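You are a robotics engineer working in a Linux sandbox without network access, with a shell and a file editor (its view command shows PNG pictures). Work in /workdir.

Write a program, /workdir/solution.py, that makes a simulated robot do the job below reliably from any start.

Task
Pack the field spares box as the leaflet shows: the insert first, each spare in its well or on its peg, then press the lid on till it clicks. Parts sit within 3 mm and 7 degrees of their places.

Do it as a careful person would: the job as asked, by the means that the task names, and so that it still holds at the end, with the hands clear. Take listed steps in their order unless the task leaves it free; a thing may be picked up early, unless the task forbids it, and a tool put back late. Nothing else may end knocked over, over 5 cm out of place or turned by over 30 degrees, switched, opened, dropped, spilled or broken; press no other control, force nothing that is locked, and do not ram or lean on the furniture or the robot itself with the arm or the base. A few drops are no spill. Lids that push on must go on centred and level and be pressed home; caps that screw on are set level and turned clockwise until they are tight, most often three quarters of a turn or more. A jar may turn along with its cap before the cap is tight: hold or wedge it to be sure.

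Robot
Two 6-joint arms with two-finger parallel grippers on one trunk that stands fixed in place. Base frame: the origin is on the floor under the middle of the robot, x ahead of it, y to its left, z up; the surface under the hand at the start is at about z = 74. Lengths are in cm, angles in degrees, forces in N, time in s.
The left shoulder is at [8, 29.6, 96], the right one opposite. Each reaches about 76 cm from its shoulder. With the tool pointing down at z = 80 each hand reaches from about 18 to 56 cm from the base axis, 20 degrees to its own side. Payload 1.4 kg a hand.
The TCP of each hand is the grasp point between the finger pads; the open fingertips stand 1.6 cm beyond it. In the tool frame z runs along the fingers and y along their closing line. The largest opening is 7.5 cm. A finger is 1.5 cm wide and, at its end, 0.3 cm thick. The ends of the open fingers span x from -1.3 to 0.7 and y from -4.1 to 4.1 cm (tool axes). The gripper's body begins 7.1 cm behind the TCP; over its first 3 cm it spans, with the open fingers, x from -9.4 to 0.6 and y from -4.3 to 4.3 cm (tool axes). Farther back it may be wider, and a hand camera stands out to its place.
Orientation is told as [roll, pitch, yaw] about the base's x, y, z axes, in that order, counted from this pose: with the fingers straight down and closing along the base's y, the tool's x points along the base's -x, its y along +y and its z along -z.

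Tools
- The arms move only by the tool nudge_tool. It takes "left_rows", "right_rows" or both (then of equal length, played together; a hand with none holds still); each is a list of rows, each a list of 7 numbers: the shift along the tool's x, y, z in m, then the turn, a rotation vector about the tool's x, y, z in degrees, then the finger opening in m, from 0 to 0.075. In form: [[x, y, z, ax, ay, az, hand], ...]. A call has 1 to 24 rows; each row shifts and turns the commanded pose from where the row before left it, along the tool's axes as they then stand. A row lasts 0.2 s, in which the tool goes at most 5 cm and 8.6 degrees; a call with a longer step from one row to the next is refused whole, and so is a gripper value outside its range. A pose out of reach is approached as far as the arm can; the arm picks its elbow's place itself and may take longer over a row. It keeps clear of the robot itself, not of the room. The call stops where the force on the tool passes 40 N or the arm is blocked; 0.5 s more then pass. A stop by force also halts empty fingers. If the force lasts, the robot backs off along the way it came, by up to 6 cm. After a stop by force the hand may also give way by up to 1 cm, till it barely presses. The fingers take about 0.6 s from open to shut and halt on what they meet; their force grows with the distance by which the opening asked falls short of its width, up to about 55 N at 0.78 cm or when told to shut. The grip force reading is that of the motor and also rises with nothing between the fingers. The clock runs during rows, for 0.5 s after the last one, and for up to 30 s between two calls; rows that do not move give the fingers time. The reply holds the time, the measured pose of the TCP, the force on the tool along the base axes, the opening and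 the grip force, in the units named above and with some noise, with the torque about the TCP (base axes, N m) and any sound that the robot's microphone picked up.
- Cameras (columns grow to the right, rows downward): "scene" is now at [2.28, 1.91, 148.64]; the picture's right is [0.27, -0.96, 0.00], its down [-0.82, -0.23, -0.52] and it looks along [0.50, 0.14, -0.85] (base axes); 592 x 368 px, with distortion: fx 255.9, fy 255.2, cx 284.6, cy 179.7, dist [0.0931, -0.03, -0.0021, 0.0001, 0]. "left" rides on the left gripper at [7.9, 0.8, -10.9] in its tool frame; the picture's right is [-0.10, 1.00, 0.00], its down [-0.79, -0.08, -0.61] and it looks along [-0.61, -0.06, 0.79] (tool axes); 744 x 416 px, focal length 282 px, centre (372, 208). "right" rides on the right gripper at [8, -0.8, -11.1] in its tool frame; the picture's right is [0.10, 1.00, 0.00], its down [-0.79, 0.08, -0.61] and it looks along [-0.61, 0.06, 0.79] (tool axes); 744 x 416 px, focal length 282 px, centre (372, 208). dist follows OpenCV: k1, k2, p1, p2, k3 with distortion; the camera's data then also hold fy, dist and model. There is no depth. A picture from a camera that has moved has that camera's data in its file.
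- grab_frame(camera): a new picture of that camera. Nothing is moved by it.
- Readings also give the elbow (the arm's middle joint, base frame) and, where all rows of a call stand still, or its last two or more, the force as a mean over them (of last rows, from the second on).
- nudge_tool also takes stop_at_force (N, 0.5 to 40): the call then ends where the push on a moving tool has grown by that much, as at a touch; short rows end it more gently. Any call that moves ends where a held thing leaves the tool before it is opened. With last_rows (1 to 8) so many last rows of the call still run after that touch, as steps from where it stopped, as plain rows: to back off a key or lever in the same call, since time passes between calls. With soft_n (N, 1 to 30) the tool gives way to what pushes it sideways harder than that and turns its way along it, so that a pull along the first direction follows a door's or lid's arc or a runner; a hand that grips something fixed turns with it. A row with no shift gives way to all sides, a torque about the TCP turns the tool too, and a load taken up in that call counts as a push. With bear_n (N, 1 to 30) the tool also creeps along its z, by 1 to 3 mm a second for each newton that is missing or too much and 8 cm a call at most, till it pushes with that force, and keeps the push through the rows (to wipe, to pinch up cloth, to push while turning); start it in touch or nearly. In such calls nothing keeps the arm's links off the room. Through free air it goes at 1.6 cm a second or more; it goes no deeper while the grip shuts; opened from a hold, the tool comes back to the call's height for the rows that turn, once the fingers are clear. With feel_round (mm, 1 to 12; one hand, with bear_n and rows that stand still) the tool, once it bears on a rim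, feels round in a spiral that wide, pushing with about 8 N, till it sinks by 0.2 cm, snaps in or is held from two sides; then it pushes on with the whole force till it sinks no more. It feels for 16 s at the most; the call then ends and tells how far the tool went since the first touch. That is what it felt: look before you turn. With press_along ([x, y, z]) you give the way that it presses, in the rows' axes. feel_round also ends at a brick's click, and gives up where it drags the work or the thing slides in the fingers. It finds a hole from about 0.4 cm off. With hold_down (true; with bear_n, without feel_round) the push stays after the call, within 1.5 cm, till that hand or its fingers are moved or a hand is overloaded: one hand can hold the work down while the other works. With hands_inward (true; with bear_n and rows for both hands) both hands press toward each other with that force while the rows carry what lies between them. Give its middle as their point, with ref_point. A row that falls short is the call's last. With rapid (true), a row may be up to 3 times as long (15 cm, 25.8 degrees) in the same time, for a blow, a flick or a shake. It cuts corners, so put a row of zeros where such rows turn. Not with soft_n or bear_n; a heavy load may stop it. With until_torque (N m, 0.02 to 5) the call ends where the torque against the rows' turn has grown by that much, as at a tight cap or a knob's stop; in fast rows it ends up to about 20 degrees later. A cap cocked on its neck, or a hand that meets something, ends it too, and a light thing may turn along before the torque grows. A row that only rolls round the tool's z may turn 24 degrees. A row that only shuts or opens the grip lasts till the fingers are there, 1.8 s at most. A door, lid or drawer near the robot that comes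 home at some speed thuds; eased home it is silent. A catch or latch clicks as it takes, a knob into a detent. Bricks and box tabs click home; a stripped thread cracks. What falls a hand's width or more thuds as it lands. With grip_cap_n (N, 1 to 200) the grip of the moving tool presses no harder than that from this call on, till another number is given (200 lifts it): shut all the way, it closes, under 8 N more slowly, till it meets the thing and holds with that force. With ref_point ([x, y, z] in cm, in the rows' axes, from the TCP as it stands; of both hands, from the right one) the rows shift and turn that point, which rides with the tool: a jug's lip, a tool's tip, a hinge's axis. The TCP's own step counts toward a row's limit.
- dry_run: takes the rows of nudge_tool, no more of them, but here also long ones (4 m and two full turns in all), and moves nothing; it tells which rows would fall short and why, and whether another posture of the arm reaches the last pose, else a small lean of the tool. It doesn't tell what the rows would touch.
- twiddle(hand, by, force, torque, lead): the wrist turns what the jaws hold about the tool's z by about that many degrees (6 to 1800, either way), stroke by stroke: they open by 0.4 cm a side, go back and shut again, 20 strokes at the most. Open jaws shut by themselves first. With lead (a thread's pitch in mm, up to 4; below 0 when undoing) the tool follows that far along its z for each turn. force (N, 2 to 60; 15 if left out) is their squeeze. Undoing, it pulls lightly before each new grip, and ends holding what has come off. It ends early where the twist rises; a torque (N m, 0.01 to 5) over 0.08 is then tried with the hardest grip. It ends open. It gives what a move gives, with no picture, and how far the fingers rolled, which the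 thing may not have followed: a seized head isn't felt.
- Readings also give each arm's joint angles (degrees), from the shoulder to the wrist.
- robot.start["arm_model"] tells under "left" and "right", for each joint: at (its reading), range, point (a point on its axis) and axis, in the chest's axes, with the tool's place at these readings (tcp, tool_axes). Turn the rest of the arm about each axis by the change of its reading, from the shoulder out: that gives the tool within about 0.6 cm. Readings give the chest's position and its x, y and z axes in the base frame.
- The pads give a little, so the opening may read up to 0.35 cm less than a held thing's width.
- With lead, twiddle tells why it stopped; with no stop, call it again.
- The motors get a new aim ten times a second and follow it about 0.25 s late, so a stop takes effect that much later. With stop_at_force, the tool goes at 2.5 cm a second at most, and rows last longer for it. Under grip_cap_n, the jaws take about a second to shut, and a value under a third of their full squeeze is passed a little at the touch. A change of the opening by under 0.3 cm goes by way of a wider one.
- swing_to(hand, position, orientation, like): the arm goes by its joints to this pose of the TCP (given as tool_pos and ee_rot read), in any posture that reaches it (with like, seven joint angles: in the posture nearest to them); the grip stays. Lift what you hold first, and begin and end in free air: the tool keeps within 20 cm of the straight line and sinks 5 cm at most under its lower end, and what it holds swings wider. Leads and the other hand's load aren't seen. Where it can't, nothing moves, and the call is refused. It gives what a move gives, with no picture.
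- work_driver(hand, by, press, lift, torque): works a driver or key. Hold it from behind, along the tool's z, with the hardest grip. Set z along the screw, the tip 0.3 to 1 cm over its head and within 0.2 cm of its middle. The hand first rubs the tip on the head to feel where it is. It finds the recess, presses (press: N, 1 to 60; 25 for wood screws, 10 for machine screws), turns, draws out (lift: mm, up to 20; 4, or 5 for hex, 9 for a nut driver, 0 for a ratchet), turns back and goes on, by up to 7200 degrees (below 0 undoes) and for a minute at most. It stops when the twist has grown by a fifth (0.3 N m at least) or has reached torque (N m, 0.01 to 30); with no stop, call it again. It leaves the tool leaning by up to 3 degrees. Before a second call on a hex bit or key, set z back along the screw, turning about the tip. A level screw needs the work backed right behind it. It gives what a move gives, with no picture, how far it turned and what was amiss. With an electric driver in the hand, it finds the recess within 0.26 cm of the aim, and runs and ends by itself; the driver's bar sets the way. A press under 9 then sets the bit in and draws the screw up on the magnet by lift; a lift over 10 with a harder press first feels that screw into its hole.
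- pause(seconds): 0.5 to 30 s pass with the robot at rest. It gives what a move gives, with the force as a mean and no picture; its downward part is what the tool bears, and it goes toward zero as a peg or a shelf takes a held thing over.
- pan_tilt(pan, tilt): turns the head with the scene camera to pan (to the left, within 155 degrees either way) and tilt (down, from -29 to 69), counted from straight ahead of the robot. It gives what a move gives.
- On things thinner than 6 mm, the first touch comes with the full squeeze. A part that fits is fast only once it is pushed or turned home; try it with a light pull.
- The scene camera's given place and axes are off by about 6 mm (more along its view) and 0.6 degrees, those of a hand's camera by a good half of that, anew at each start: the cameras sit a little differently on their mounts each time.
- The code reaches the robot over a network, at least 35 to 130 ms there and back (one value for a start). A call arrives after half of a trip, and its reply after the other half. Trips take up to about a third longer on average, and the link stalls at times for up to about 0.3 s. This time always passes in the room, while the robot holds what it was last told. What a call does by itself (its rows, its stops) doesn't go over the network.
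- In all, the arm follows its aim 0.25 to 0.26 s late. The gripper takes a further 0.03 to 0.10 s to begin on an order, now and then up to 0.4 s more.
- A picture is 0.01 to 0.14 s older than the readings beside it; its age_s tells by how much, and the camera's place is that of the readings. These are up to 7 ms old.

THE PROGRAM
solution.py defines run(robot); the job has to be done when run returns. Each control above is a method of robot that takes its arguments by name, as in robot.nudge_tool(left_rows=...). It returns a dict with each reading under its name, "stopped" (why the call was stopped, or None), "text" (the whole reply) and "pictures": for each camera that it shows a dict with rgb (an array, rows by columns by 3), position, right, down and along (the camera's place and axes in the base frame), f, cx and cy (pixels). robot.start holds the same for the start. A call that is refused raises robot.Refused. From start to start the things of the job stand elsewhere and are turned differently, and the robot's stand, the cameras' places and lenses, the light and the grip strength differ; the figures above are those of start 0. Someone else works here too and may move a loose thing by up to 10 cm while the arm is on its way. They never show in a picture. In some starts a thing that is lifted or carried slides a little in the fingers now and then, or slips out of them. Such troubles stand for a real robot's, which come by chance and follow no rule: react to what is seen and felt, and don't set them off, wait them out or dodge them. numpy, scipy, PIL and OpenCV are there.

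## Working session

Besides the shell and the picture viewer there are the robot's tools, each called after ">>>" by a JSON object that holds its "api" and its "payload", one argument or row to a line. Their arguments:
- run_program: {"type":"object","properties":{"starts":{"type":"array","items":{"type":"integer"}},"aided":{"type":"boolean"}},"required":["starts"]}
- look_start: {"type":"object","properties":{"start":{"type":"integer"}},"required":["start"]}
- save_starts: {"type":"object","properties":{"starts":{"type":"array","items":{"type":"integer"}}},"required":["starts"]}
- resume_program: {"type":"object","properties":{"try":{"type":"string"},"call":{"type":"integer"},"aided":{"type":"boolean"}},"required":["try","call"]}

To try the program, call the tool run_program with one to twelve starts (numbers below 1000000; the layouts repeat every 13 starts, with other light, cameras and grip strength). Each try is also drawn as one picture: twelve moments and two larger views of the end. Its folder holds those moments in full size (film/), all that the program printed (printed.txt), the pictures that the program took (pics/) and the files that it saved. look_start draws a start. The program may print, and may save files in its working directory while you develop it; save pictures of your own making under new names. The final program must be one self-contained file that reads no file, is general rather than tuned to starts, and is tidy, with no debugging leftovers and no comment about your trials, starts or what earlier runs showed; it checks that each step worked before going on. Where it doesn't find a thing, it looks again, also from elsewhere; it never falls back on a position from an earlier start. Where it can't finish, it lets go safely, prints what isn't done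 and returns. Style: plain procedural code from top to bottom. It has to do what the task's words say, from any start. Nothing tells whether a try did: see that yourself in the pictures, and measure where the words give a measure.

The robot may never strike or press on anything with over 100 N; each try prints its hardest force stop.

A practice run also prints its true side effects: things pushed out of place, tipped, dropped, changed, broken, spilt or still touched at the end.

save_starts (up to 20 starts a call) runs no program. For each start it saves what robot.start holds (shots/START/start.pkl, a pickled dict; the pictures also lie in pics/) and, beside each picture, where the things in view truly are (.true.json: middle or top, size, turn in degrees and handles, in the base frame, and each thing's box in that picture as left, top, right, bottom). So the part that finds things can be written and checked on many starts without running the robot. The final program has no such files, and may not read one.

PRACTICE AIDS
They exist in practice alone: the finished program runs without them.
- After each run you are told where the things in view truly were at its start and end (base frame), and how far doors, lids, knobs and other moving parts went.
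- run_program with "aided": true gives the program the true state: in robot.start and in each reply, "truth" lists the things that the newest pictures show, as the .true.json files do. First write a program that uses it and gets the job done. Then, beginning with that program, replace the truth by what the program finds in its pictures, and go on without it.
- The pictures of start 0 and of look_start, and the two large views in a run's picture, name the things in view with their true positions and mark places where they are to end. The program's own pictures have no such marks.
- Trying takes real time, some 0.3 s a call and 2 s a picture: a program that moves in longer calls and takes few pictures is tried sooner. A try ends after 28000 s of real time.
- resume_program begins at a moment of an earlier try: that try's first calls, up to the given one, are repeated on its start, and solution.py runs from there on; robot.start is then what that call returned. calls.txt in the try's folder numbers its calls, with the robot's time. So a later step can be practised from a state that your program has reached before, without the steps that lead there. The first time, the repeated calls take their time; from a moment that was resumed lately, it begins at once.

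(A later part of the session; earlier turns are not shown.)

```bash
cd /workdir; ls -la . src tools runs | head -120; wc -l src/*.py
```

```text
.:
total 132
drwxr-xr-x  9 agent agent  4096 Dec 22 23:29 .
drwxr-xr-x 22 root  root   4096 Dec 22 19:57 ..
-rw-r--r--  1 agent agent  1424 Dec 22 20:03 ex1.py
-rw-r--r--  1 agent agent   512 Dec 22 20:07 ex2.py
-rw-r--r--  1 agent agent  1608 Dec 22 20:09 ex3.py
-rw-r--r--  1 agent agent  1679 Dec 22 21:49 ex4.py
-rw-r--r--  1 agent agent   712 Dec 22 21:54 ex5.py
-rw-r--r--  1 agent agent  1214 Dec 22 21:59 ex6.py
-rw-r--r--  1 agent agent   878 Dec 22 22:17 ex7.py
-rw-r--r--  1 agent agent  3357 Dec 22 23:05 ex8.py
-rw-r--r--  1 agent agent  1516 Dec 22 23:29 ex9.py
drwxr-xr-x  2 agent agent  4096 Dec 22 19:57 pics
drwxr-xr-x 27 agent agent  4096 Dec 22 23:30 runs
drwxr-xr-x 15 agent agent  4096 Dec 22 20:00 shots
-rw-r--r--  1 agent agent 58928 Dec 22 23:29 solution.py
drwxr-xr-x  2 agent agent  4096 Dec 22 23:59 src
drwxr-xr-x  3 agent agent  4096 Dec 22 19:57 start0
drwxr-xr-x  3 agent agent  4096 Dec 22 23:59 tools
drwxr-xr-x  2 agent agent  4096 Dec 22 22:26 view

runs:
total 108
drwxr-xr-x 27 agent agent 4096 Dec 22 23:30 .
drwxr-xr-x  9 agent agent 4096 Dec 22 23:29 ..
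drwxr-xr-x  3 agent agent 4096 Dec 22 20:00 002_start1
drwxr-xr-x  4 agent agent 4096 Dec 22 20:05 003_start1
drwxr-xr-x  4 agent agent 4096 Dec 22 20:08 004_start1
drwxr-xr-x  4 agent agent 4096 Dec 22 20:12 005_start1
drwxr-xr-x  4 agent agent 4096 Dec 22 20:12 005_start5
drwxr-xr-x  4 agent agent 4096 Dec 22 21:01 006_start1
drwxr-xr-x  4 agent agent 4096 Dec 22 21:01 006_start5
drwxr-xr-x  4 agent agent 4096 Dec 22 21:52 007_start5
drwxr-xr-x  4 agent agent 4096 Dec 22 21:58 008_start1
drwxr-xr-x  4 agent agent 4096 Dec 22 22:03 009_start1
drwxr-xr-x  4 agent agent 4096 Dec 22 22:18 010_start0
drwxr-xr-x  4 agent agent 4096 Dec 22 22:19 010_start10
drwxr-xr-x  4 agent agent 4096 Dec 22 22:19 010_start11
drwxr-xr-x  4 agent agent 4096 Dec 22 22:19 010_start12
drwxr-xr-x  4 agent agent 4096 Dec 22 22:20 010_start14
drwxr-xr-x  4 agent agent 4096 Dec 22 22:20 010_start2
drwxr-xr-x  4 agent agent 4096 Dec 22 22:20 010_start3
drwxr-xr-x  4 agent agent 4096 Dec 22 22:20 010_start4
drwxr-xr-x  4 agent agent 4096 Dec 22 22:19 010_start6
drwxr-xr-x  4 agent agent 4096 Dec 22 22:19 010_start7
drwxr-xr-x  4 agent agent 4096 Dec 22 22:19 010_start8
drwxr-xr-x  4 agent agent 4096 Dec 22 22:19 010_start9
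drwxr-xr-x  5 agent agent 4096 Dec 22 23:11 011_start12
drwxr-xr-x  5 agent agent 4096 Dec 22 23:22 011_start4
drwxr-xr-x  5 agent agent 4096 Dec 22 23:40 012_start4

src:
total 80
drwxr-xr-x 2 agent agent  4096 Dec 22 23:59 .
drwxr-xr-x 9 agent agent  4096 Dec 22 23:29 ..
-rw-r--r-- 1 agent agent  4149 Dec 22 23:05 a_geometry.py
-rw-r--r-- 1 agent agent 10512 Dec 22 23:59 b_models.py
-rw-r--r-- 1 agent agent  6311 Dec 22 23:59 c_filter.py
-rw-r--r-- 1 agent agent 10874 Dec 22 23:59 d_vision.py
-rw-r--r-- 1 agent agent  4027 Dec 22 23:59 e_seeing.py
-rw-r--r-- 1 agent agent  6124 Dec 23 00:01 f_finding.py
-rw-r--r-- 1 agent agent  7991 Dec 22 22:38 g_motion.py
-rw-r--r-- 1 agent agent  7061 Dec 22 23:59 h_plan.py
-rw-r--r-- 1 agent agent  3910 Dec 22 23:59 j_handle.py

tools:
total 128
drwxr-xr-x 3 agent agent  4096 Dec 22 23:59 .
drwxr-xr-x 9 agent agent  4096 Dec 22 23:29 ..
-rw-r--r-- 1 agent agent  1443 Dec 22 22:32 G.json
-rw-r--r-- 1 agent agent  1467 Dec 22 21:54 an5.py
-rw-r--r-- 1 agent agent  7056 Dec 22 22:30 ba.py
-rw-r--r-- 1 agent agent  6922 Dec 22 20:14 ba_ins.py
-rw-r--r-- 1 agent agent  3312 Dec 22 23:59 dev.py
-rw-r--r-- 1 agent agent   889 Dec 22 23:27 devlib.py
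-rw-r--r-- 1 agent agent  2656 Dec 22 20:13 edge.py
-rw-r--r-- 1 agent agent  1579 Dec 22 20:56 errfit.py
-rw-r--r-- 1 agent agent  2315 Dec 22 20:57 errfit2.py
-rw-r--r-- 1 agent agent  3472 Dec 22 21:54 exlib.py
-rw-r--r-- 1 agent agent  1703 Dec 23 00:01 find_test.py
-rw-r--r-- 1 agent agent  2031 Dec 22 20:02 kin.py
-rw-r--r-- 1 agent agent   894 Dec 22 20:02 kin0.py
-rw-r--r-- 1 agent agent 31809 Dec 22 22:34 layouts.pkl
-rw-r--r-- 1 agent agent  6484 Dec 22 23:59 lib.py
-rwxr-xr-x 1 agent agent   224 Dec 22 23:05 mk.sh
-rw-r--r-- 1 agent agent  1102 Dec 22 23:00 plan_test.py
-rw-r--r-- 1 agent agent  1041 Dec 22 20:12 rect.py
-rw-r--r-- 1 agent agent   745 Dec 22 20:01 sheet.py
drwxr-xr-x 2 agent agent  4096 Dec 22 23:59 src_v1
  116 src/a_geometry.py
  225 src/b_models.py
  148 src/c_filter.py
  198 src/d_vision.py
   92 src/e_seeing.py
  125 src/f_finding.py
  183 src/g_motion.py
  138 src/h_plan.py
   83 src/j_handle.py
 1308 total
```

```bash
cd /workdir; cat src/a_geometry.py src/b_models.py
```

```text
"""Pack the field spares box: the insert, the nine spares, then the lid.

Lengths are in cm and joint angles in degrees; poses are 4 x 4 matrices.
Outline models of the things are fitted to every picture. A Kalman filter joins
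the fits into one estimate of the things, the cameras and the arms' errors.
"""
import functools

import cv2
import numpy as np
from scipy.spatial import ConvexHull
from scipy.spatial.transform import Rotation

# ---------------------------------------------------------------- geometry

TABLE = 74.0
TRAY_FLOOR = 0.4
SIDE = {'left': 1, 'right': -1}
DOWN = np.diag([-1.0, 1.0, -1.0, 1.0])
JOINT_LOW = np.array([-148, -88, 2, -88, 2, -118])
JOINT_HIGH = np.array([173, 118, 175, 88, 178, 118])
UPPER_ARM, FOREARM, FOREARM_BEND = 26.4, np.hypot(24.5, 6), np.arctan2(6, 24.5)


def unit(v):
    return v / (np.linalg.norm(v, axis=-1, keepdims=True) + 1e-12)


def shift(x=0.0, y=0.0, z=0.0):
    pose = np.eye(4)
    pose[:3, 3] = x, y, z
    return pose


def turn(axis, degrees):
    return as_pose(np.r_[0, 0, 0, np.eye(3)['xyz'.index(axis)] * np.radians(degrees)])


def as_pose(step):
    """The pose for a shift and a rotation vector (radians)."""
    pose = shift(*step[:3])
    pose[:3, :3] = cv2.Rodrigues(np.array(step[3:], float))[0]
    return pose


def as_step(pose):
    return np.r_[pose[:3, 3], Rotation.from_matrix(pose[:3, :3]).as_rotvec()]


def inverse(pose):
    back = np.eye(4)
    back[:3, :3] = pose[:3, :3].T
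    back[:3, 3] = -pose[:3, 3] @ pose[:3, :3]
    return back


def carry(pose, points):
    return points @ pose[:3, :3].T + pose[:3, 3]


def adjoint(pose):
    """Turns a small step in a pose's own axes into a twist in its parent's."""
    matrix = np.zeros((6, 6))
    matrix[:3, :3] = matrix[3:, 3:] = pose[:3, :3]
    matrix[:3, 3:] = np.cross(pose[:3, 3], pose[:3, :3].T).T
    return matrix


def heading(pose):
    return np.degrees(np.arctan2(pose[1, 0], pose[0, 0]))


def lean(pose):
    return np.degrees(np.arccos(np.clip(pose[2, 2], -1, 1)))


def tool_pose(position, yaw, tilt, roll=0.0):
    """Fingers down, leaning by tilt toward yaw, with the camera on the near side."""
    return shift(*position) @ turn('z', yaw) @ turn('y', -tilt) @ DOWN @ turn('z', roll)


def arm_chain(hand, joints):
    """The tool's pose, and each joint's axis and a point on it."""
    side = SIDE[hand]
    axes = np.array([[0, 0, -side], [0, 1, 0], [0, 1, 0], [0, 1, 0], [side, 0, 0], [0, 0, side]], float)
    links = [(6, 30 * side, 96), (2, 0, 0), (0, 0, UPPER_ARM), (24.5, 0, 6), (0, 0, -7.4), (0, 0, 0)]
    angles = np.radians(joints - np.array([0, 0, 90, 90, 90, 0]))
    pose, points = np.eye(4), np.zeros((6, 3))
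    for j in range(6):
        pose = pose @ as_pose(np.r_[links[j], axes[j] * angles[j]])
        axes[j], points[j] = pose[:3, :3] @ axes[j], pose[:3, 3]
    return pose @ shift(-4.4, 0, -16.63) @ DOWN, axes, points


def joints_for(hand, poses):
    """Joint angles for one tool pose or an array of them; NaN beyond the arm's length."""
    side = SIDE[hand]
    x_axis, y_axis, z_axis, place = (poses[..., :3, k] for k in range(4))
    wrist = place - 16.63 * z_axis - 4.4 * x_axis - [6, 30 * side, 96]
    azimuth = np.arctan2(wrist[..., 1], wrist[..., 0])
    cos, sin = np.cos(azimuth), np.sin(azimuth)
    out_z = cos * z_axis[..., 0] + sin * z_axis[..., 1]
    across_x, across_y, across_z = (cos * a[..., 1] - sin * a[..., 0] for a in (x_axis, y_axis, z_axis))
    pitch = np.arctan2(-out_z, -z_axis[..., 2])
    out = np.hypot(wrist[..., 0], wrist[..., 1]) - 2 + 7.4 * np.sin(pitch)
    up = wrist[..., 2] + 7.4 * np.cos(pitch)
    fold = (out ** 2 + up ** 2 - UPPER_ARM ** 2 - FOREARM ** 2) / (2 * UPPER_ARM * FOREARM)
    bend = np.arccos(np.where(np.abs(fold) < 1, fold, np.nan))
    shoulder = np.arctan2(out, up) - np.arctan2(FOREARM * np.sin(bend), UPPER_ARM + FOREARM * np.cos(bend))
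    elbow = bend + FOREARM_BEND
    return np.degrees(np.stack([
        -side * azimuth, shoulder, elbow, np.pi + pitch - shoulder - elbow,
        np.pi / 2 + side * np.arcsin(np.clip(across_z, -1, 1)),
        side * np.arctan2(-across_x, across_y)], axis=-1))


# ---------------------------------------------------------------- models
# A model has creases (points with their direction), skin (points with their
# normal, colour and whether the surface is curved) and convex solids (planes).

ANY, ORANGE, RED, YELLOW, GREEN, BLUE, TEAL, PALE, DARK, GREY = range(10)
# Hue, half its range, then the ranges of saturation and brightness, for each colour from ORANGE on.
COLOURS = [(17, 11, 0.5, 1, 0.35, 1), (3, 10, 0.55, 1, 0.2, 1), (49, 9, 0.5, 1, 0.45, 1), (118, 30, 0.15, 1, 0.2, 1),
           (222, 20, 0.2, 1, 0.25, 1), (178, 28, 0.15, 1, 0.15, 1), (0, 180, 0, 0.42, 0.35, 1),
           (0, 180, 0, 1, 0, 0.24), (0, 180, 0, 0.27, 0, 1)]
BOX = dict(length=20.95, width=12.55, height=5.75, wall=0.27, floor=0.18)
INSERT = dict(length=20.12, width=11.73, top=1.42, peg=2.72, rib=(0, -0.3, 3.28, 0.88, 3.92))
LID = dict(length=21.0, width=12.65, plug=0.6, top=0.8, handle=(0, 0, 5.75, 1.05, 2.55))
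# Each spare's seat in the leaflet's order: kind, x and y on the insert, radius of the well or peg.
SEATS = [
    ('pot', 7.2, 2.8, 1.84), ('oil', -1.8, 3.4, 1.34), ('reel', -7.0, 2.6, 2.14),
    ('primer', -0.4, -3.6, 1.14), ('filter', -8.0, -3.4, 0.78), ('filter', -4.6, -3.4, 0.78),
    ('nut', 4.0, -3.4, 0.39), ('nut', 7.8, -3.4, 0.39), ('sprocket', 2.6, 3.4, 0.72)]
ON_PEG = ('nut', 'sprocket')
# Turned shapes from the foot up: radius, height, and the colour up to the next point.
PROFILES = {
    'pot': [(1.8, 0, PALE), (1.8, 2.2, GREEN), (1.8, 3.1, GREEN), (0, 3.1, ANY)],
    'oil': [(1.27, 0, RED), (1.27, 2.6, RED), (1.18, 2.85, RED), (0.88, 3.0, PALE), (0.88, 3.92, PALE), (0, 3.92, ANY)],
    'reel': [(2.1, 0, BLUE), (2.1, 0.31, PALE), (2.1, 2.73, BLUE), (2.1, 3.01, BLUE), (0, 3.01, ANY)],
    'primer': [(1.08, 0, DARK), (1.08, 1.27, ANY), (0.99, 1.27, YELLOW), (0.99, 2.25, YELLOW), (0.87, 2.64, YELLOW),
               (0.64, 2.92, YELLOW), (0.29, 3.07, YELLOW), (0, 3.11, ANY)],
    'filter': [(0.74, 0, DARK), (0.74, 0.35, PALE), (0.74, 2.4, DARK), (0.74, 2.86, GREY), (0.23, 2.86, ANY),
               (0.23, 3.63, ANY), (0, 3.63, ANY)],
    'sprocket': [(1.65, 0, DARK), (1.65, 1.24, GREY), (0.75, 1.24, DARK), (0, 1.24, ANY)]}
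NUT = dict(flats=1.64, height=1.6, hole=0.48)
# A finger from its tip back: z, its two edges along x, and its thickness.
FINGER = [(1.55, -0.43, 0.72, 0.24), (-1.05, -2.4, 0.72, 0.67), (-4.4, -4.8, 0.72, 2.0), (-7.1, -7.0, 0.72, 2.1)]
OPEN = 7.5


def new_model():
    return dict(creases=[], skin=[], solids=[])


def spread(start, end, step):
    """Evenly spaced points between two ends."""
    count = max(1, round(np.linalg.norm(np.subtract(end, start)) / step))
    return start + np.outer((np.arange(count) + 0.5) / count, np.subtract(end, start))


def circle(count):
    angle = np.arange(count) * 2 * np.pi / count
    return np.c_[np.cos(angle), np.sin(angle), np.zeros(count)]


def rectangle(x, y, length, width, z):
    return np.array([[x + a * length / 2, y + b * width / 2, z] for a, b in ((1, 1), (-1, 1), (-1, -1), (1, -1))])


def add_line(model, start, end, step):
    points = spread(start, end, step)
    model['creases'].append(np.c_[points, np.tile(unit(np.subtract(end, start)), (len(points), 1))])


def add_outline(model, corners, step):
    for start, end in zip(corners, np.roll(corners, -1, axis=0)):
        add_line(model, start, end, step)


def add_circle(model, centre, radius):
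    ring = circle(int(np.clip(radius * 24, 12, 36)))
    model['creases'].append(np.c_[centre + radius * ring, np.cross([0, 0, 1], ring)])


def add_skin(model, points, normals, colour, curved=False):
    ones = np.ones((len(points), 1))
    model['skin'].append(np.c_[points, ones * normals, ones * colour, ones * curved])


def add_face(model, corners, colour, step):
    """Colour samples on a rectangle whose corners run anticlockwise seen from outside."""
    along, across = corners[1] - corners[0], corners[3] - corners[0]
    points = spread(corners[0], corners[1], step)[:, None] + spread(np.zeros(3), across, step)
    add_skin(model, points.reshape(-1, 3), unit(np.cross(along, across)), colour)


def add_solid(model, corners):
    model['solids'].append(np.unique(ConvexHull(corners).equations.round(6), axis=0))
    model.setdefault('corners', []).append(corners)


def add_prism(model, foot, height, colour, step):
    top = foot + [0, 0, height]
    add_solid(model, np.r_[foot, top])
    add_outline(model, foot, step)
    add_outline(model, top, step)
    for k in range(len(foot)):
        add_line(model, foot[k], top[k], step)
        add_face(model, np.array([foot[k - 1], foot[k], top[k], top[k - 1]]), colour, 3 * step)


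def add_turned(model, profile, x=0.0, y=0.0):
    ring, last = circle(36), None
    for (r0, z0, colour), (r1, z1, _) in zip(profile, profile[1:]):
        slope = unit(np.array([z1 - z0, r0 - r1]))
        if last is None or colour != last[1] or slope @ last[0] < 0.8:
            add_circle(model, [x, y, z0], r0)
        last = slope, colour
        for r, z in spread((r0, z0), (r1, z1), 0.25):
            add_skin(model, [x, y, z] + r * ring, slope[0] * ring + [0, 0, slope[1]], colour, slope[0] > 0.1)
        if z1 > z0:
            add_solid(model, np.r_[[x, y, z0] + r0 * ring[::3], [x, y, z1] + r1 * ring[::3]])


def finished(model, symmetry):
    """Packs a model into arrays. It looks the same after a turn by symmetry degrees (0: any turn)."""
    planes = np.tile([0.0, 0.0, 0.0, -1.0], (len(model['solids']), max(map(len, model['solids'])), 1))
    for k, solid in enumerate(model['solids']):
        planes[k, :len(solid)] = solid
    corners = np.vstack(model['corners'])
    low, high = corners.min(0), corners.max(0)
    middle = (low + high) / 2
    return dict(creases=np.vstack(model['creases']), skin=np.vstack(model['skin'] or [np.zeros((0, 8))]),
                planes=planes, size=high - low, middle=middle, symmetry=symmetry,
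                radius=np.linalg.norm(corners - middle, axis=1).max())


def box_model():
    model = new_model()
    length, width, height, wall, floor = BOX.values()
    outer = rectangle(0, 0, length, width, 0)
    inner = rectangle(0, 0, length - 2 * wall, width - 2 * wall, floor)
    outer_top, inner_top = outer + [0, 0, height], inner + [0, 0, height - floor]
    for outline in (outer, outer_top, inner_top, inner):
        add_outline(model, outline, 0.5)
    for k in range(4):
        add_line(model, outer[k], outer_top[k], 0.5)
        add_solid(model, np.array([c[j] for c in (outer, outer_top, inner_top, inner) for j in (k - 1, k)]))
        add_face(model, np.array([inner[k], inner[k - 1], inner_top[k - 1], inner_top[k]]), ORANGE, 2)
        if k % 2 == 0:
            add_face(model, np.array([outer[k - 1], outer[k], outer_top[k], outer_top[k - 1]]), ORANGE, 2)
    add_face(model, inner, ORANGE, 2)
    return finished(model, 180)


def insert_model():
    model = new_model()
    length, width, top = INSERT['length'], INSERT['width'], INSERT['top']
    add_prism(model, rectangle(0, 0, length, width, 0), top, DARK, 0.5)
    add_face(model, rectangle(0, 0, length, width, top), GREY, 1.5)
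    add_prism(model, rectangle(*INSERT['rib'][:4], top), INSERT['rib'][4] - top, DARK, 0.4)
    for kind, x, y, radius in SEATS:
        if kind in ON_PEG:
            add_turned(model, [(radius, top, ANY), (radius, INSERT['peg'], ANY), (0, INSERT['peg'], ANY)], x, y)
        else:
            add_circle(model, [x, y, top], radius)
    return finished(model, 360)


def lid_model():
    model = new_model()
    length, width, plug, top = LID['length'], LID['width'], LID['plug'], LID['top']
    add_prism(model, rectangle(0, 0, length, width, plug), top - plug, ORANGE, 0.5)
    add_face(model, rectangle(0, 0, length, width, top), ORANGE, 1.5)
    add_solid(model, np.vstack([rectangle(0, 0, length - 2 * BOX['wall'], width - 2 * BOX['wall'], z) for z in (0, plug)]))
    add_prism(model, rectangle(*LID['handle'][:4], top), LID['handle'][4] - top, DARK, 0.3)
    return finished(model, 180)


def tray_model(length, width, rings=()):
    model = new_model()
    outer = rectangle(0, 0, length, width, 0)
    inner = rectangle(0, 0, length - 1, width - 1, TRAY_FLOOR)
    outer_top, inner_top = outer + [0, 0, 1.2], inner + [0, 0, 1.2 - TRAY_FLOOR]
    for outline in (outer, outer_top - [0, 0, 0.1], inner):
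        add_outline(model, outline, 0.7)
    for k in range(4):
        add_solid(model, np.array([c[j] for c in (outer, outer_top, inner_top, inner) for j in (k - 1, k)]))
        add_skin(model, spread(inner_top[k - 1], inner_top[k], 1.5) * [1.02, 1.02, 1], [0, 0, 1], TEAL)
    add_solid(model, np.r_[inner, inner - [0, 0, TRAY_FLOOR]])
    for x, y in rings:
        add_turned(model, [(1.1, TRAY_FLOOR, ANY), (1.1, 1.2, ANY), (0, 1.2, ANY)], x, y)
    if rings:
        add_face(model, inner, TEAL, 3)
    return finished(model, 360 if rings else 180)


def nut_model():
    model = new_model()
    flats, height, hole = NUT.values()
    add_prism(model, carry(turn('z', 30), circle(6)) * flats / np.sqrt(3), height, ANY, 0.2)
    add_circle(model, [0, 0, height], hole)
    add_skin(model, circle(12) * (hole + flats / 2) / 2 + [0, 0, height], [0, 0, 1], GREY)
    return finished(model, 60)


def turned_model(profile):
    model = new_model()
    add_turned(model, profile)
    return finished(model, 0)


def finger_sections(opening, side):
    return np.array([[[x, side * (opening / 2 + y), z] for x, y in ((back, 0), (front, 0), (front, thick), (back, thick))]
                     for z, back, front, thick in FINGER])


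def gripper_model(opening):
    model = new_model()
    for side in (1, -1):
        sections = finger_sections(opening, side)
        add_outline(model, sections[0], 0.15)
        for k in range(len(sections) - 1):
            add_solid(model, sections[k:k + 2].reshape(-1, 3))
            if k < 2:
                add_line(model, sections[k, 0], sections[k + 1, 0], 0.2)
                add_line(model, sections[k, 2], sections[k + 1, 2], 0.2)
    add_solid(model, np.r_[rectangle(-4.4, 0, 10, 11, -6.6), rectangle(-4.4, 0, 10, 11, -14)])
    return finished(model, 360)


def all_models():
    models = {kind: turned_model(profile) for kind, profile in PROFILES.items()}
    models.update(box=box_model(), insert=insert_model(), lid=lid_model(), nut=nut_model())
    models['lid tray'] = tray_model(23.7, 28.7)
    models['picking tray'] = tray_model(21.7, 21.7, [(-7.25, -7.25), (-2.35, -7.25)])
    return models


MODELS = all_models()
```

```bash
cd /workdir; cat src/c_filter.py src/d_vision.py
```

```text
# ---------------------------------------------------------------- the estimate
# Frames hang on one another: a thing on the room, on the box or on a hand; a
# hand on its arm's foot; a camera on its hand. Each has six error states, and
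# each arm sixteen more: joint offsets, flex under its weight and gear play.

ARM_SPREAD = np.r_[1, 1, 1, 3, 3, 4, [0.3] * 4, [0.05] * 6]
ARM_USUAL = np.r_[[0.0] * 6, 0.2, 0.3, 0.35, 0.5, 0.18, 0.07, 0.05, 0.07, 0.13, 0.1]
WOBBLE = np.diag(np.r_[[0.04] * 3, np.radians([0.12] * 3)] ** 2)
STATES = 200
FRAMES, ARMS, STATE = {}, {}, {}


def doubt(across, up, tilt, yaw, axes=np.eye(4)):
    """The covariance of a pose, from its standard deviations in the given axes."""
    factor = adjoint(axes) * np.r_[across, across, up, np.radians([tilt, tilt, yaw])]
    return factor @ factor.T


def room_axes(pose):
    """The room's axes at a pose's origin, as seen from that pose."""
    return inverse(pose) @ shift(*pose[:3, 3])


def set_frame(name, parent, pose, cov, **more):
    """Places a frame anew, forgetting what was known of it."""
    if name not in FRAMES:
        first = 2 * len(ARM_SPREAD) + 6 * len(FRAMES)
        FRAMES[name] = dict(states=slice(first, first + 6))
    FRAMES[name].update(more, parent=parent, pose=pose)
    own = FRAMES[name]['states']
    STATE['cov'][own] = STATE['cov'][:, own] = 0
    STATE['cov'][own, own] = cov


def loosen(name, cov):
    own = FRAMES[name]['states']
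    STATE['cov'][own, own] += cov


def rehang(name, parent):
    """Hangs a frame on another parent without moving it or losing what is known."""
    pose, slope = between(parent, name)
    change = np.eye(STATES)
    change[FRAMES[name]['states']] = slope
    STATE['cov'] = change @ STATE['cov'] @ change.T
    FRAMES[name].update(parent=parent, pose=pose)


def joint_errors(hand, joints, lag):
    """How each of an arm's states adds to its joint angles."""
    tool, axes, points = arm_chain(hand, joints)
    weight_at = carry(tool, np.array([2.0, 0, -11]))
    lever = np.einsum('ij,ij->i', axes, np.cross(weight_at - points, [0, 0, -1])) / [1, 40, 25, 10, 10, 1]
    return np.c_[np.eye(6), np.diag(lever)[:, 1:5], -np.diag(np.r_[np.clip(lag[0] / 0.3, -1, 1), lag[1:]])]


def note_joints(hand, joints):
    """Takes in a reading. The part of the arm's error that follows no rule fades as it moves."""
    arm, own = ARMS[hand], FRAMES[hand]['states']
    kept = np.exp(-np.linalg.norm(joints - arm['joints']) / 25)
    STATE['cov'][own] *= kept
    STATE['cov'][:, own] *= kept
    loosen(hand, WOBBLE * (1 - kept ** 2))
    FRAMES[hand]['pose'] = as_pose(kept * as_step(FRAMES[hand]['pose']))
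    arm.update(joints=joints, effect=joint_errors(hand, joints, arm['command'] - joints), chain=None)


def locate(name):
    """A frame's pose in the room, and its twist for a change of each state."""
    if name is None:
        return np.eye(4), np.zeros((6, STATES))
    frame = FRAMES[name]
    pose, slope = locate(frame['parent'])
    if name in ARMS:
        arm = ARMS[name]
        if arm['chain'] is None:
            tool, axes, points = arm_chain(name, arm['joints'] + arm['effect'] @ arm['errors'])
            arm['chain'] = tool, np.radians(np.c_[np.cross(points, axes), axes].T) @ arm['effect']
        slope[:, arm['states']] = adjoint(pose) @ arm['chain'][1]
        pose = pose @ arm['chain'][0]
    pose = pose @ frame['pose']
    slope[:, frame['states']] = adjoint(pose)
    return pose, slope


def where(name):
    return locate(name)[0]


def between(first, second):
    """The second frame as seen from the first, and its step for a change of each state."""
    (pose_a, slope_a), (pose_b, slope_b) = locate(first), locate(second)
    return inverse(pose_a) @ pose_b, adjoint(inverse(pose_b)) @ (slope_b - slope_a)


def learn(slope, information, pull):
    """Kalman update by a measurement of one relative pose, given in information form."""
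    cov = STATE['cov']
    gain = cov @ slope.T @ np.linalg.inv(information @ slope @ cov @ slope.T + np.eye(6))
    change = gain @ pull
    cov = cov - gain @ information @ slope @ cov
    STATE['cov'] = (cov + cov.T) / 2
    for frame in FRAMES.values():
        frame['pose'] = frame['pose'] @ as_pose(change[frame['states']])
    for arm in ARMS.values():
        arm.update(errors=arm['errors'] + change[arm['states']], chain=None)


def read_tool(reply, hand):
    pose = shift(*reply[hand + '_tool_pos'])
    pose[:3, :3] = Rotation.from_euler('xyz', reply[hand + '_ee_rot'], degrees=True).as_matrix()
    return pose @ DOWN


def joints_near(hand, joints, spread_of_joints, pose):
    """The joint angles that agree best with a reading of them and a reading of the tool's pose."""
    tool, axes, points = arm_chain(hand, joints)
    weights = 1 / np.r_[[0.012] * 3, np.radians([0.04] * 3)]
    slope = np.radians(np.c_[np.cross(axes, tool[:3, 3] - points), axes]) * weights
    miss = np.r_[pose[:3, 3] - tool[:3, 3], as_step(pose @ inverse(tool))[3:]] * weights
    return joints + np.linalg.solve(slope @ slope.T + np.eye(6) / spread_of_joints ** 2, slope @ miss)


def read_joints(reply, hand):
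    return joints_near(hand, np.delete(reply[hand + '_joint angles'], 2), 0.035, read_tool(reply, hand))


def read_camera(picture):
    pose = shift(*picture['position'])
    pose[:3, :3] = Rotation.from_matrix(np.transpose([picture['right'], picture['down'], picture['along']])).as_matrix()
    return pose


def begin_estimate(start):
    FRAMES.clear()
    STATE.update(cov=np.zeros((STATES, STATES)), random=np.random.default_rng(0))
    for k, hand in enumerate(SIDE):
        tool = read_tool(start, hand)
        joints, own = read_joints(start, hand), slice(k * len(ARM_SPREAD), (k + 1) * len(ARM_SPREAD))
        mount = inverse(tool) @ read_camera(start['pictures'][hand])
        ARMS[hand] = dict(states=own, errors=ARM_USUAL.copy(), joints=joints, command=joints, mount=mount)
        STATE['cov'][own, own] = np.diag(ARM_SPREAD ** 2)
        set_frame(hand + ' foot', None, np.eye(4), doubt(0.5, 0.5, 0.4, 0.2, shift(6, 30 * SIDE[hand], 96)))
        set_frame(hand, hand + ' foot', np.eye(4), WOBBLE, model=gripper_model(start[hand + '_grip_width']))
        set_frame(hand + ' camera', hand, mount, doubt(0.25, 0.6, 0.35, 0.35))
        note_joints(hand, joints)


# ---------------------------------------------------------------- fitting models to a picture

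def colour_maps(image):
    """For each colour, how well every pixel has it (0 to 1). Glare may hide green and blue."""
    hue, saturation, value = cv2.split(cv2.cvtColor(np.clip(image / 255, 0, 1), cv2.COLOR_RGB2HSV))
    maps = [np.zeros_like(hue)]
    for middle, half, dullest, richest, darkest, brightest in COLOURS:
        outside = [(np.abs((hue - middle + 180) % 360 - 180) - half) / (0.6 * half),
                   (dullest - saturation) / (0.3 * dullest + 0.05), (saturation - richest) / 0.15,
                   (darkest - value) / 0.15, (value - brightest) / 0.2]
        maps.append(np.clip(1 - np.max(outside, axis=0), 0, 1))
    glare = 0.6 * ((value > 0.75) & (saturation < 0.2))
    for colour in (GREEN, BLUE):
        maps[colour] = np.maximum(maps[colour], glare).astype(np.float32)
    return maps


def prepare(camera, picture):
    """Undistorts a picture and maps its edges (as doubled angles, at three blurs) and its colours."""
    lens = np.array([[picture['f'], 0, picture['cx'] - 0.5],
                     [0, picture.get('fy', picture['f']), picture['cy'] - 0.5], [0, 0, 1]])
    rgb = np.asarray(picture['rgb'], np.float32)
    if 'dist' in picture:
        maps = cv2.initUndistortRectifyMap(lens, np.array(picture['dist'], float), None, lens, rgb.shape[1::-1], cv2.CV_32F)
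        rgb = cv2.remap(rgb, *maps, cv2.INTER_CUBIC, borderMode=cv2.BORDER_REPLICATE)
    image = cv2.GaussianBlur(rgb, (0, 0), 0.6)
    dx, dy = cv2.Scharr(image, -1, 1, 0) / 32, cv2.Scharr(image, -1, 0, 1) / 32
    xx, yy, xy = (dx * dx).sum(2), (dy * dy).sum(2), (dx * dy).sum(2)
    faint = np.hypot(1.5 * np.sqrt(np.median(xx + yy)), 0.04 * image.mean(2)).astype(np.float32)
    edges = np.dstack([xx - yy, 2 * xy]) / (xx + yy + faint ** 2 + 0.1)[..., None]
    return dict(camera=camera + ' camera', image=image, faint=faint, focal=np.diag(lens)[:2], centre=lens[:2, 2],
                edges=[edges] + [cv2.GaussianBlur(edges, (0, 0), blur) for blur in (1.2, 2.5)],
                colours=colour_maps(image))


def project(shot, points):
    return points[..., :2] / np.maximum(points[..., 2:], 0.1) * shot['focal'] + shot['centre']


def sample(image, pixels, method=cv2.INTER_LINEAR):
    """Values at an array (rows by columns by 2) of pixel positions; zero outside the picture."""
    return cv2.remap(image, pixels.astype(np.float32), None, method)


def in_picture(shot, points, border=3):
    pixels = project(shot, points)
    last = np.array(shot['image'].shape[1::-1]) - 1
    return (points[..., 2] > 2) & (pixels > border).all(-1) & (pixels < last - border).all(-1)


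def blocked(model, eye, points, grow):
    """Which points lie in or behind a model's solids, seen from eye (all in the model's axes)."""
    rays = points - eye
    nearest = np.clip(rays @ (model['middle'] - eye) / (rays * rays).sum(1), 0, 1)
    near = np.linalg.norm(eye + nearest[:, None] * rays - model['middle'], axis=1) < model['radius'] + 0.3
    result = np.zeros(len(points), bool)
    if near.any():
        normals, offsets = model['planes'][..., :3], model['planes'][..., 3] - grow
        approach = np.tensordot(rays[near], normals, (1, 2)) + 1e-9
        meets = -(normals @ eye + offsets) / approach
        enters = np.where(approach < 0, meets, 0).max(2)
        result[near] = (enters < np.where(approach > 0, meets, 1).min(2).clip(max=1)).any(1)
    return result


def scenery(shot, without=()):
    """The models that may hide something, each with its pose in the camera's axes."""
    back = inverse(where(shot['camera']))
    return [(frame['model'], back @ where(name)) for name, frame in FRAMES.items()
            if 'model' in frame and name not in without and not frame.get('lost')]


def shown_points(shot, model, pose, others, most):
    """A model's edge points and colour spots that show at this pose, and how many edge points could."""
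    eye, skin = inverse(pose)[:3, 3], model['skin']
    sight = unit(eye - skin[:, :3])
    facing = (sight * skin[:, 3:6]).sum(1)
    limb = (skin[:, 7] > 0) & (np.abs(facing) < 0.087 * np.linalg.norm(sight[:, :2], axis=1))
    edges = np.r_[model['creases'], np.c_[skin[limb, :3], unit(np.cross(skin[limb, 3:6], sight[limb]))]]
    spots = skin[(facing > 0.35) & (skin[:, 6] != ANY)]
    edges, spots = edges[::len(edges) // (2 * most) + 1], spots[::len(spots) // (most // 4) + 1]
    points = np.r_[edges[:, :3], spots[:, :3]]
    bare = ~blocked(model, eye, points, -0.01)
    seen = carry(pose, points)
    shown = bare & in_picture(shot, seen)
    for other, other_pose in others:
        if shown.any():
            camera = inverse(other_pose)
            shown[shown] = ~blocked(other, camera[:3, 3], carry(camera, seen[shown]), 0.1)
    return edges[shown[:len(edges)]], spots[shown[len(edges):]], bare[:len(edges)].sum()


def outlook(shot, group, pose, others=(), most=400):
    """What a group of models, each with its pose in the group, shows at this pose (camera axes)."""
    placed = [(model, pose @ inside) for model, inside in group]
    points, directions, spots, colours, could = [], [], [], [], 0
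    for k, (model, inside) in enumerate(group):
        edge, spot, bare = shown_points(shot, *placed[k], [*others, *placed[:k], *placed[k + 1:]], most)
        points.append(carry(inside, edge[:, :3]))
        directions.append(edge[:, 3:] @ inside[:3, :3].T)
        spots.append(carry(inside, spot[:, :3]))
        colours.append(spot[:, 6].astype(int))
        could += bare
    points, directions = np.vstack(points), np.vstack(directions)
    pixels = project(shot, carry(pose, points))
    du, dv = unit(project(shot, carry(pose, points + 0.01 * directions)) - pixels).T
    return dict(points=points, pixels=pixels, normals=np.c_[dv, -du], doubled=np.c_[dv * dv - du * du, -2 * du * dv],
                spots=np.vstack(spots), colours=np.concatenate(colours), share=len(points) / max(1, could))


def pixel_slopes(shot, pose, points, normals):
    """How far each edge point moves across its edge, in pixels, for a small step of the model."""
    seen = carry(pose, points)
    across = normals * shot['focal'] / seen[:, 2:]
    push = np.c_[across, -(across * seen[:, :2]).sum(1) / seen[:, 2]] @ pose[:3, :3]
    return np.c_[push, np.cross(points, push)]


def edge_scores(shot, view, pose, steps, blur):
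    """How well the model's edges lie on the picture's after each of these steps."""
    keep = slice(None, None, len(view['points']) // 100 + 1)
    points = view['points'][keep]
    moved = points + steps[:, None, :3] + np.cross(steps[:, None, 3:], points)
    return (sample(shot['edges'][blur], project(shot, carry(pose, moved))) * view['doubled'][keep]).sum(2).mean(1)


def colour_scores(shot, view, pose, shifts):
    """How well the picture has the model's colours after each of these shifts."""
    total, weight = np.zeros(len(shifts)), 1e-9
    for colour in set(view['colours']):
        spots = view['spots'][view['colours'] == colour]
        pixels = project(shot, carry(pose, spots[::len(spots) // 16 + 1] + shifts[:, None]))
        worth = min(len(spots), 6) * (2 if colour < PALE else 1)
        total += worth * sample(shot['colours'][colour], pixels).mean(1)
        weight += worth
    return total / weight


def rough_step(shot, view, pose, cov):
    """The likeliest of many random steps of the model, narrowed down from coarse to fine."""
    slopes = pixel_slopes(shot, pose, view['points'], view['normals'])
    stiffness = slopes.T @ slopes / len(slopes)
    vagueness = np.sqrt(np.trace(stiffness @ cov))
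    best, unlikely = np.zeros(6), np.linalg.inv(cov)
    for blur, width, count in ((2, np.inf, 5000), (2, 5, 1000), (1, 2, 500)):
        if vagueness > (6 if width == np.inf else width / 2):
            narrowed = np.linalg.inv(unlikely + stiffness / width ** 2)
            steps = np.r_[[best], best + STATE['random'].normal(size=(count, 6)) @ np.linalg.cholesky(narrowed).T]
            scores = edge_scores(shot, view, pose, steps, blur) - 0.003 * ((steps @ unlikely) * steps).sum(1)
            best = steps[scores.argmax()]
    return best


def nearest_edges(shot, view, reach):
    """For each edge point, how far along its normal the picture's edge lies, and whether there is one."""
    offsets = np.arange(-reach - 1, reach + 1.01, 0.5)
    normals = view['normals']
    line = view['pixels'][:, None] + offsets[:, None] * normals[:, None]
    along = normals[:, None, ::-1] * [1, -1]
    profile = sum(sample(shot['image'], line + k * along, cv2.INTER_CUBIC) for k in (-0.8, 0, 0.8)) / 3
    strength = np.linalg.norm(profile[:, 2:] - profile[:, :-2], axis=2) / sample(shot['faint'] + 0.3, line[:, 1:-1]).clip(0.3)
    before, here, after = strength[:, :-2], strength[:, 1:-1], strength[:, 2:]
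    aligned = (sample(shot['edges'][0], line[:, 2:-2]) * view['doubled'][:, None]).sum(2)
    merit = (here >= before) & (here > after) & (aligned > 0.2)
    merit = merit * np.minimum(here, 4) * np.exp(-2 * (offsets[2:-2] / reach) ** 2)
    pick = np.arange(len(merit)), merit.argmax(1)
    between_samples = (before - after)[pick] / np.minimum((before - 2 * here + after)[pick], -1e-6) / 4
    return offsets[2:-2][pick[1]] + between_samples.clip(-0.5, 0.5), merit[pick] > 0


def fit(shot, group, pose, cov, others):
    """Fits a group of models to the picture, from a pose (camera axes) known to within cov. None if too little shows."""
    cov = cov + np.eye(6) * 1e-9
    view = outlook(shot, group, pose, others)
    if len(view['points']) < 12:
        return None
    step = rough_step(shot, view, pose, cov)
    for reach in (4, 2.5, 1.5):
        now = pose @ as_pose(step)
        view = outlook(shot, group, now, others)
        if len(view['points']) < 12:
            return None
        gaps, found = nearest_edges(shot, view, reach)
        slopes = pixel_slopes(shot, now, view['points'], view['normals'])
        wanted = gaps + slopes @ step
        distinct = len(np.unique(view['pixels'] // 4, axis=0))
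        worth = min(distinct, 40) / len(gaps) / 0.4 ** 2
        for _ in range(4):
            weights = worth * found / (1 + ((wanted - slopes @ step) / (0.3 * reach)) ** 2)
            information, pull = slopes.T @ (weights[:, None] * slopes), slopes.T @ (weights * wanted)
            step = np.linalg.solve(cov @ information + np.eye(6), cov @ pull)
    misses = wanted - slopes @ step
    return dict(view, pose=pose @ as_pose(step), information=information, pull=pull, distinct=distinct,
                misses=misses, found=found, slopes=slopes, weights=weights, wanted=wanted, step=step,  # DEV
                surprise=step @ np.linalg.solve(cov, step), edge_match=np.mean(found / (1 + (misses / 0.8) ** 4)),
                colour_match=colour_scores(shot, view, now, np.zeros((1, 3)))[0])
```

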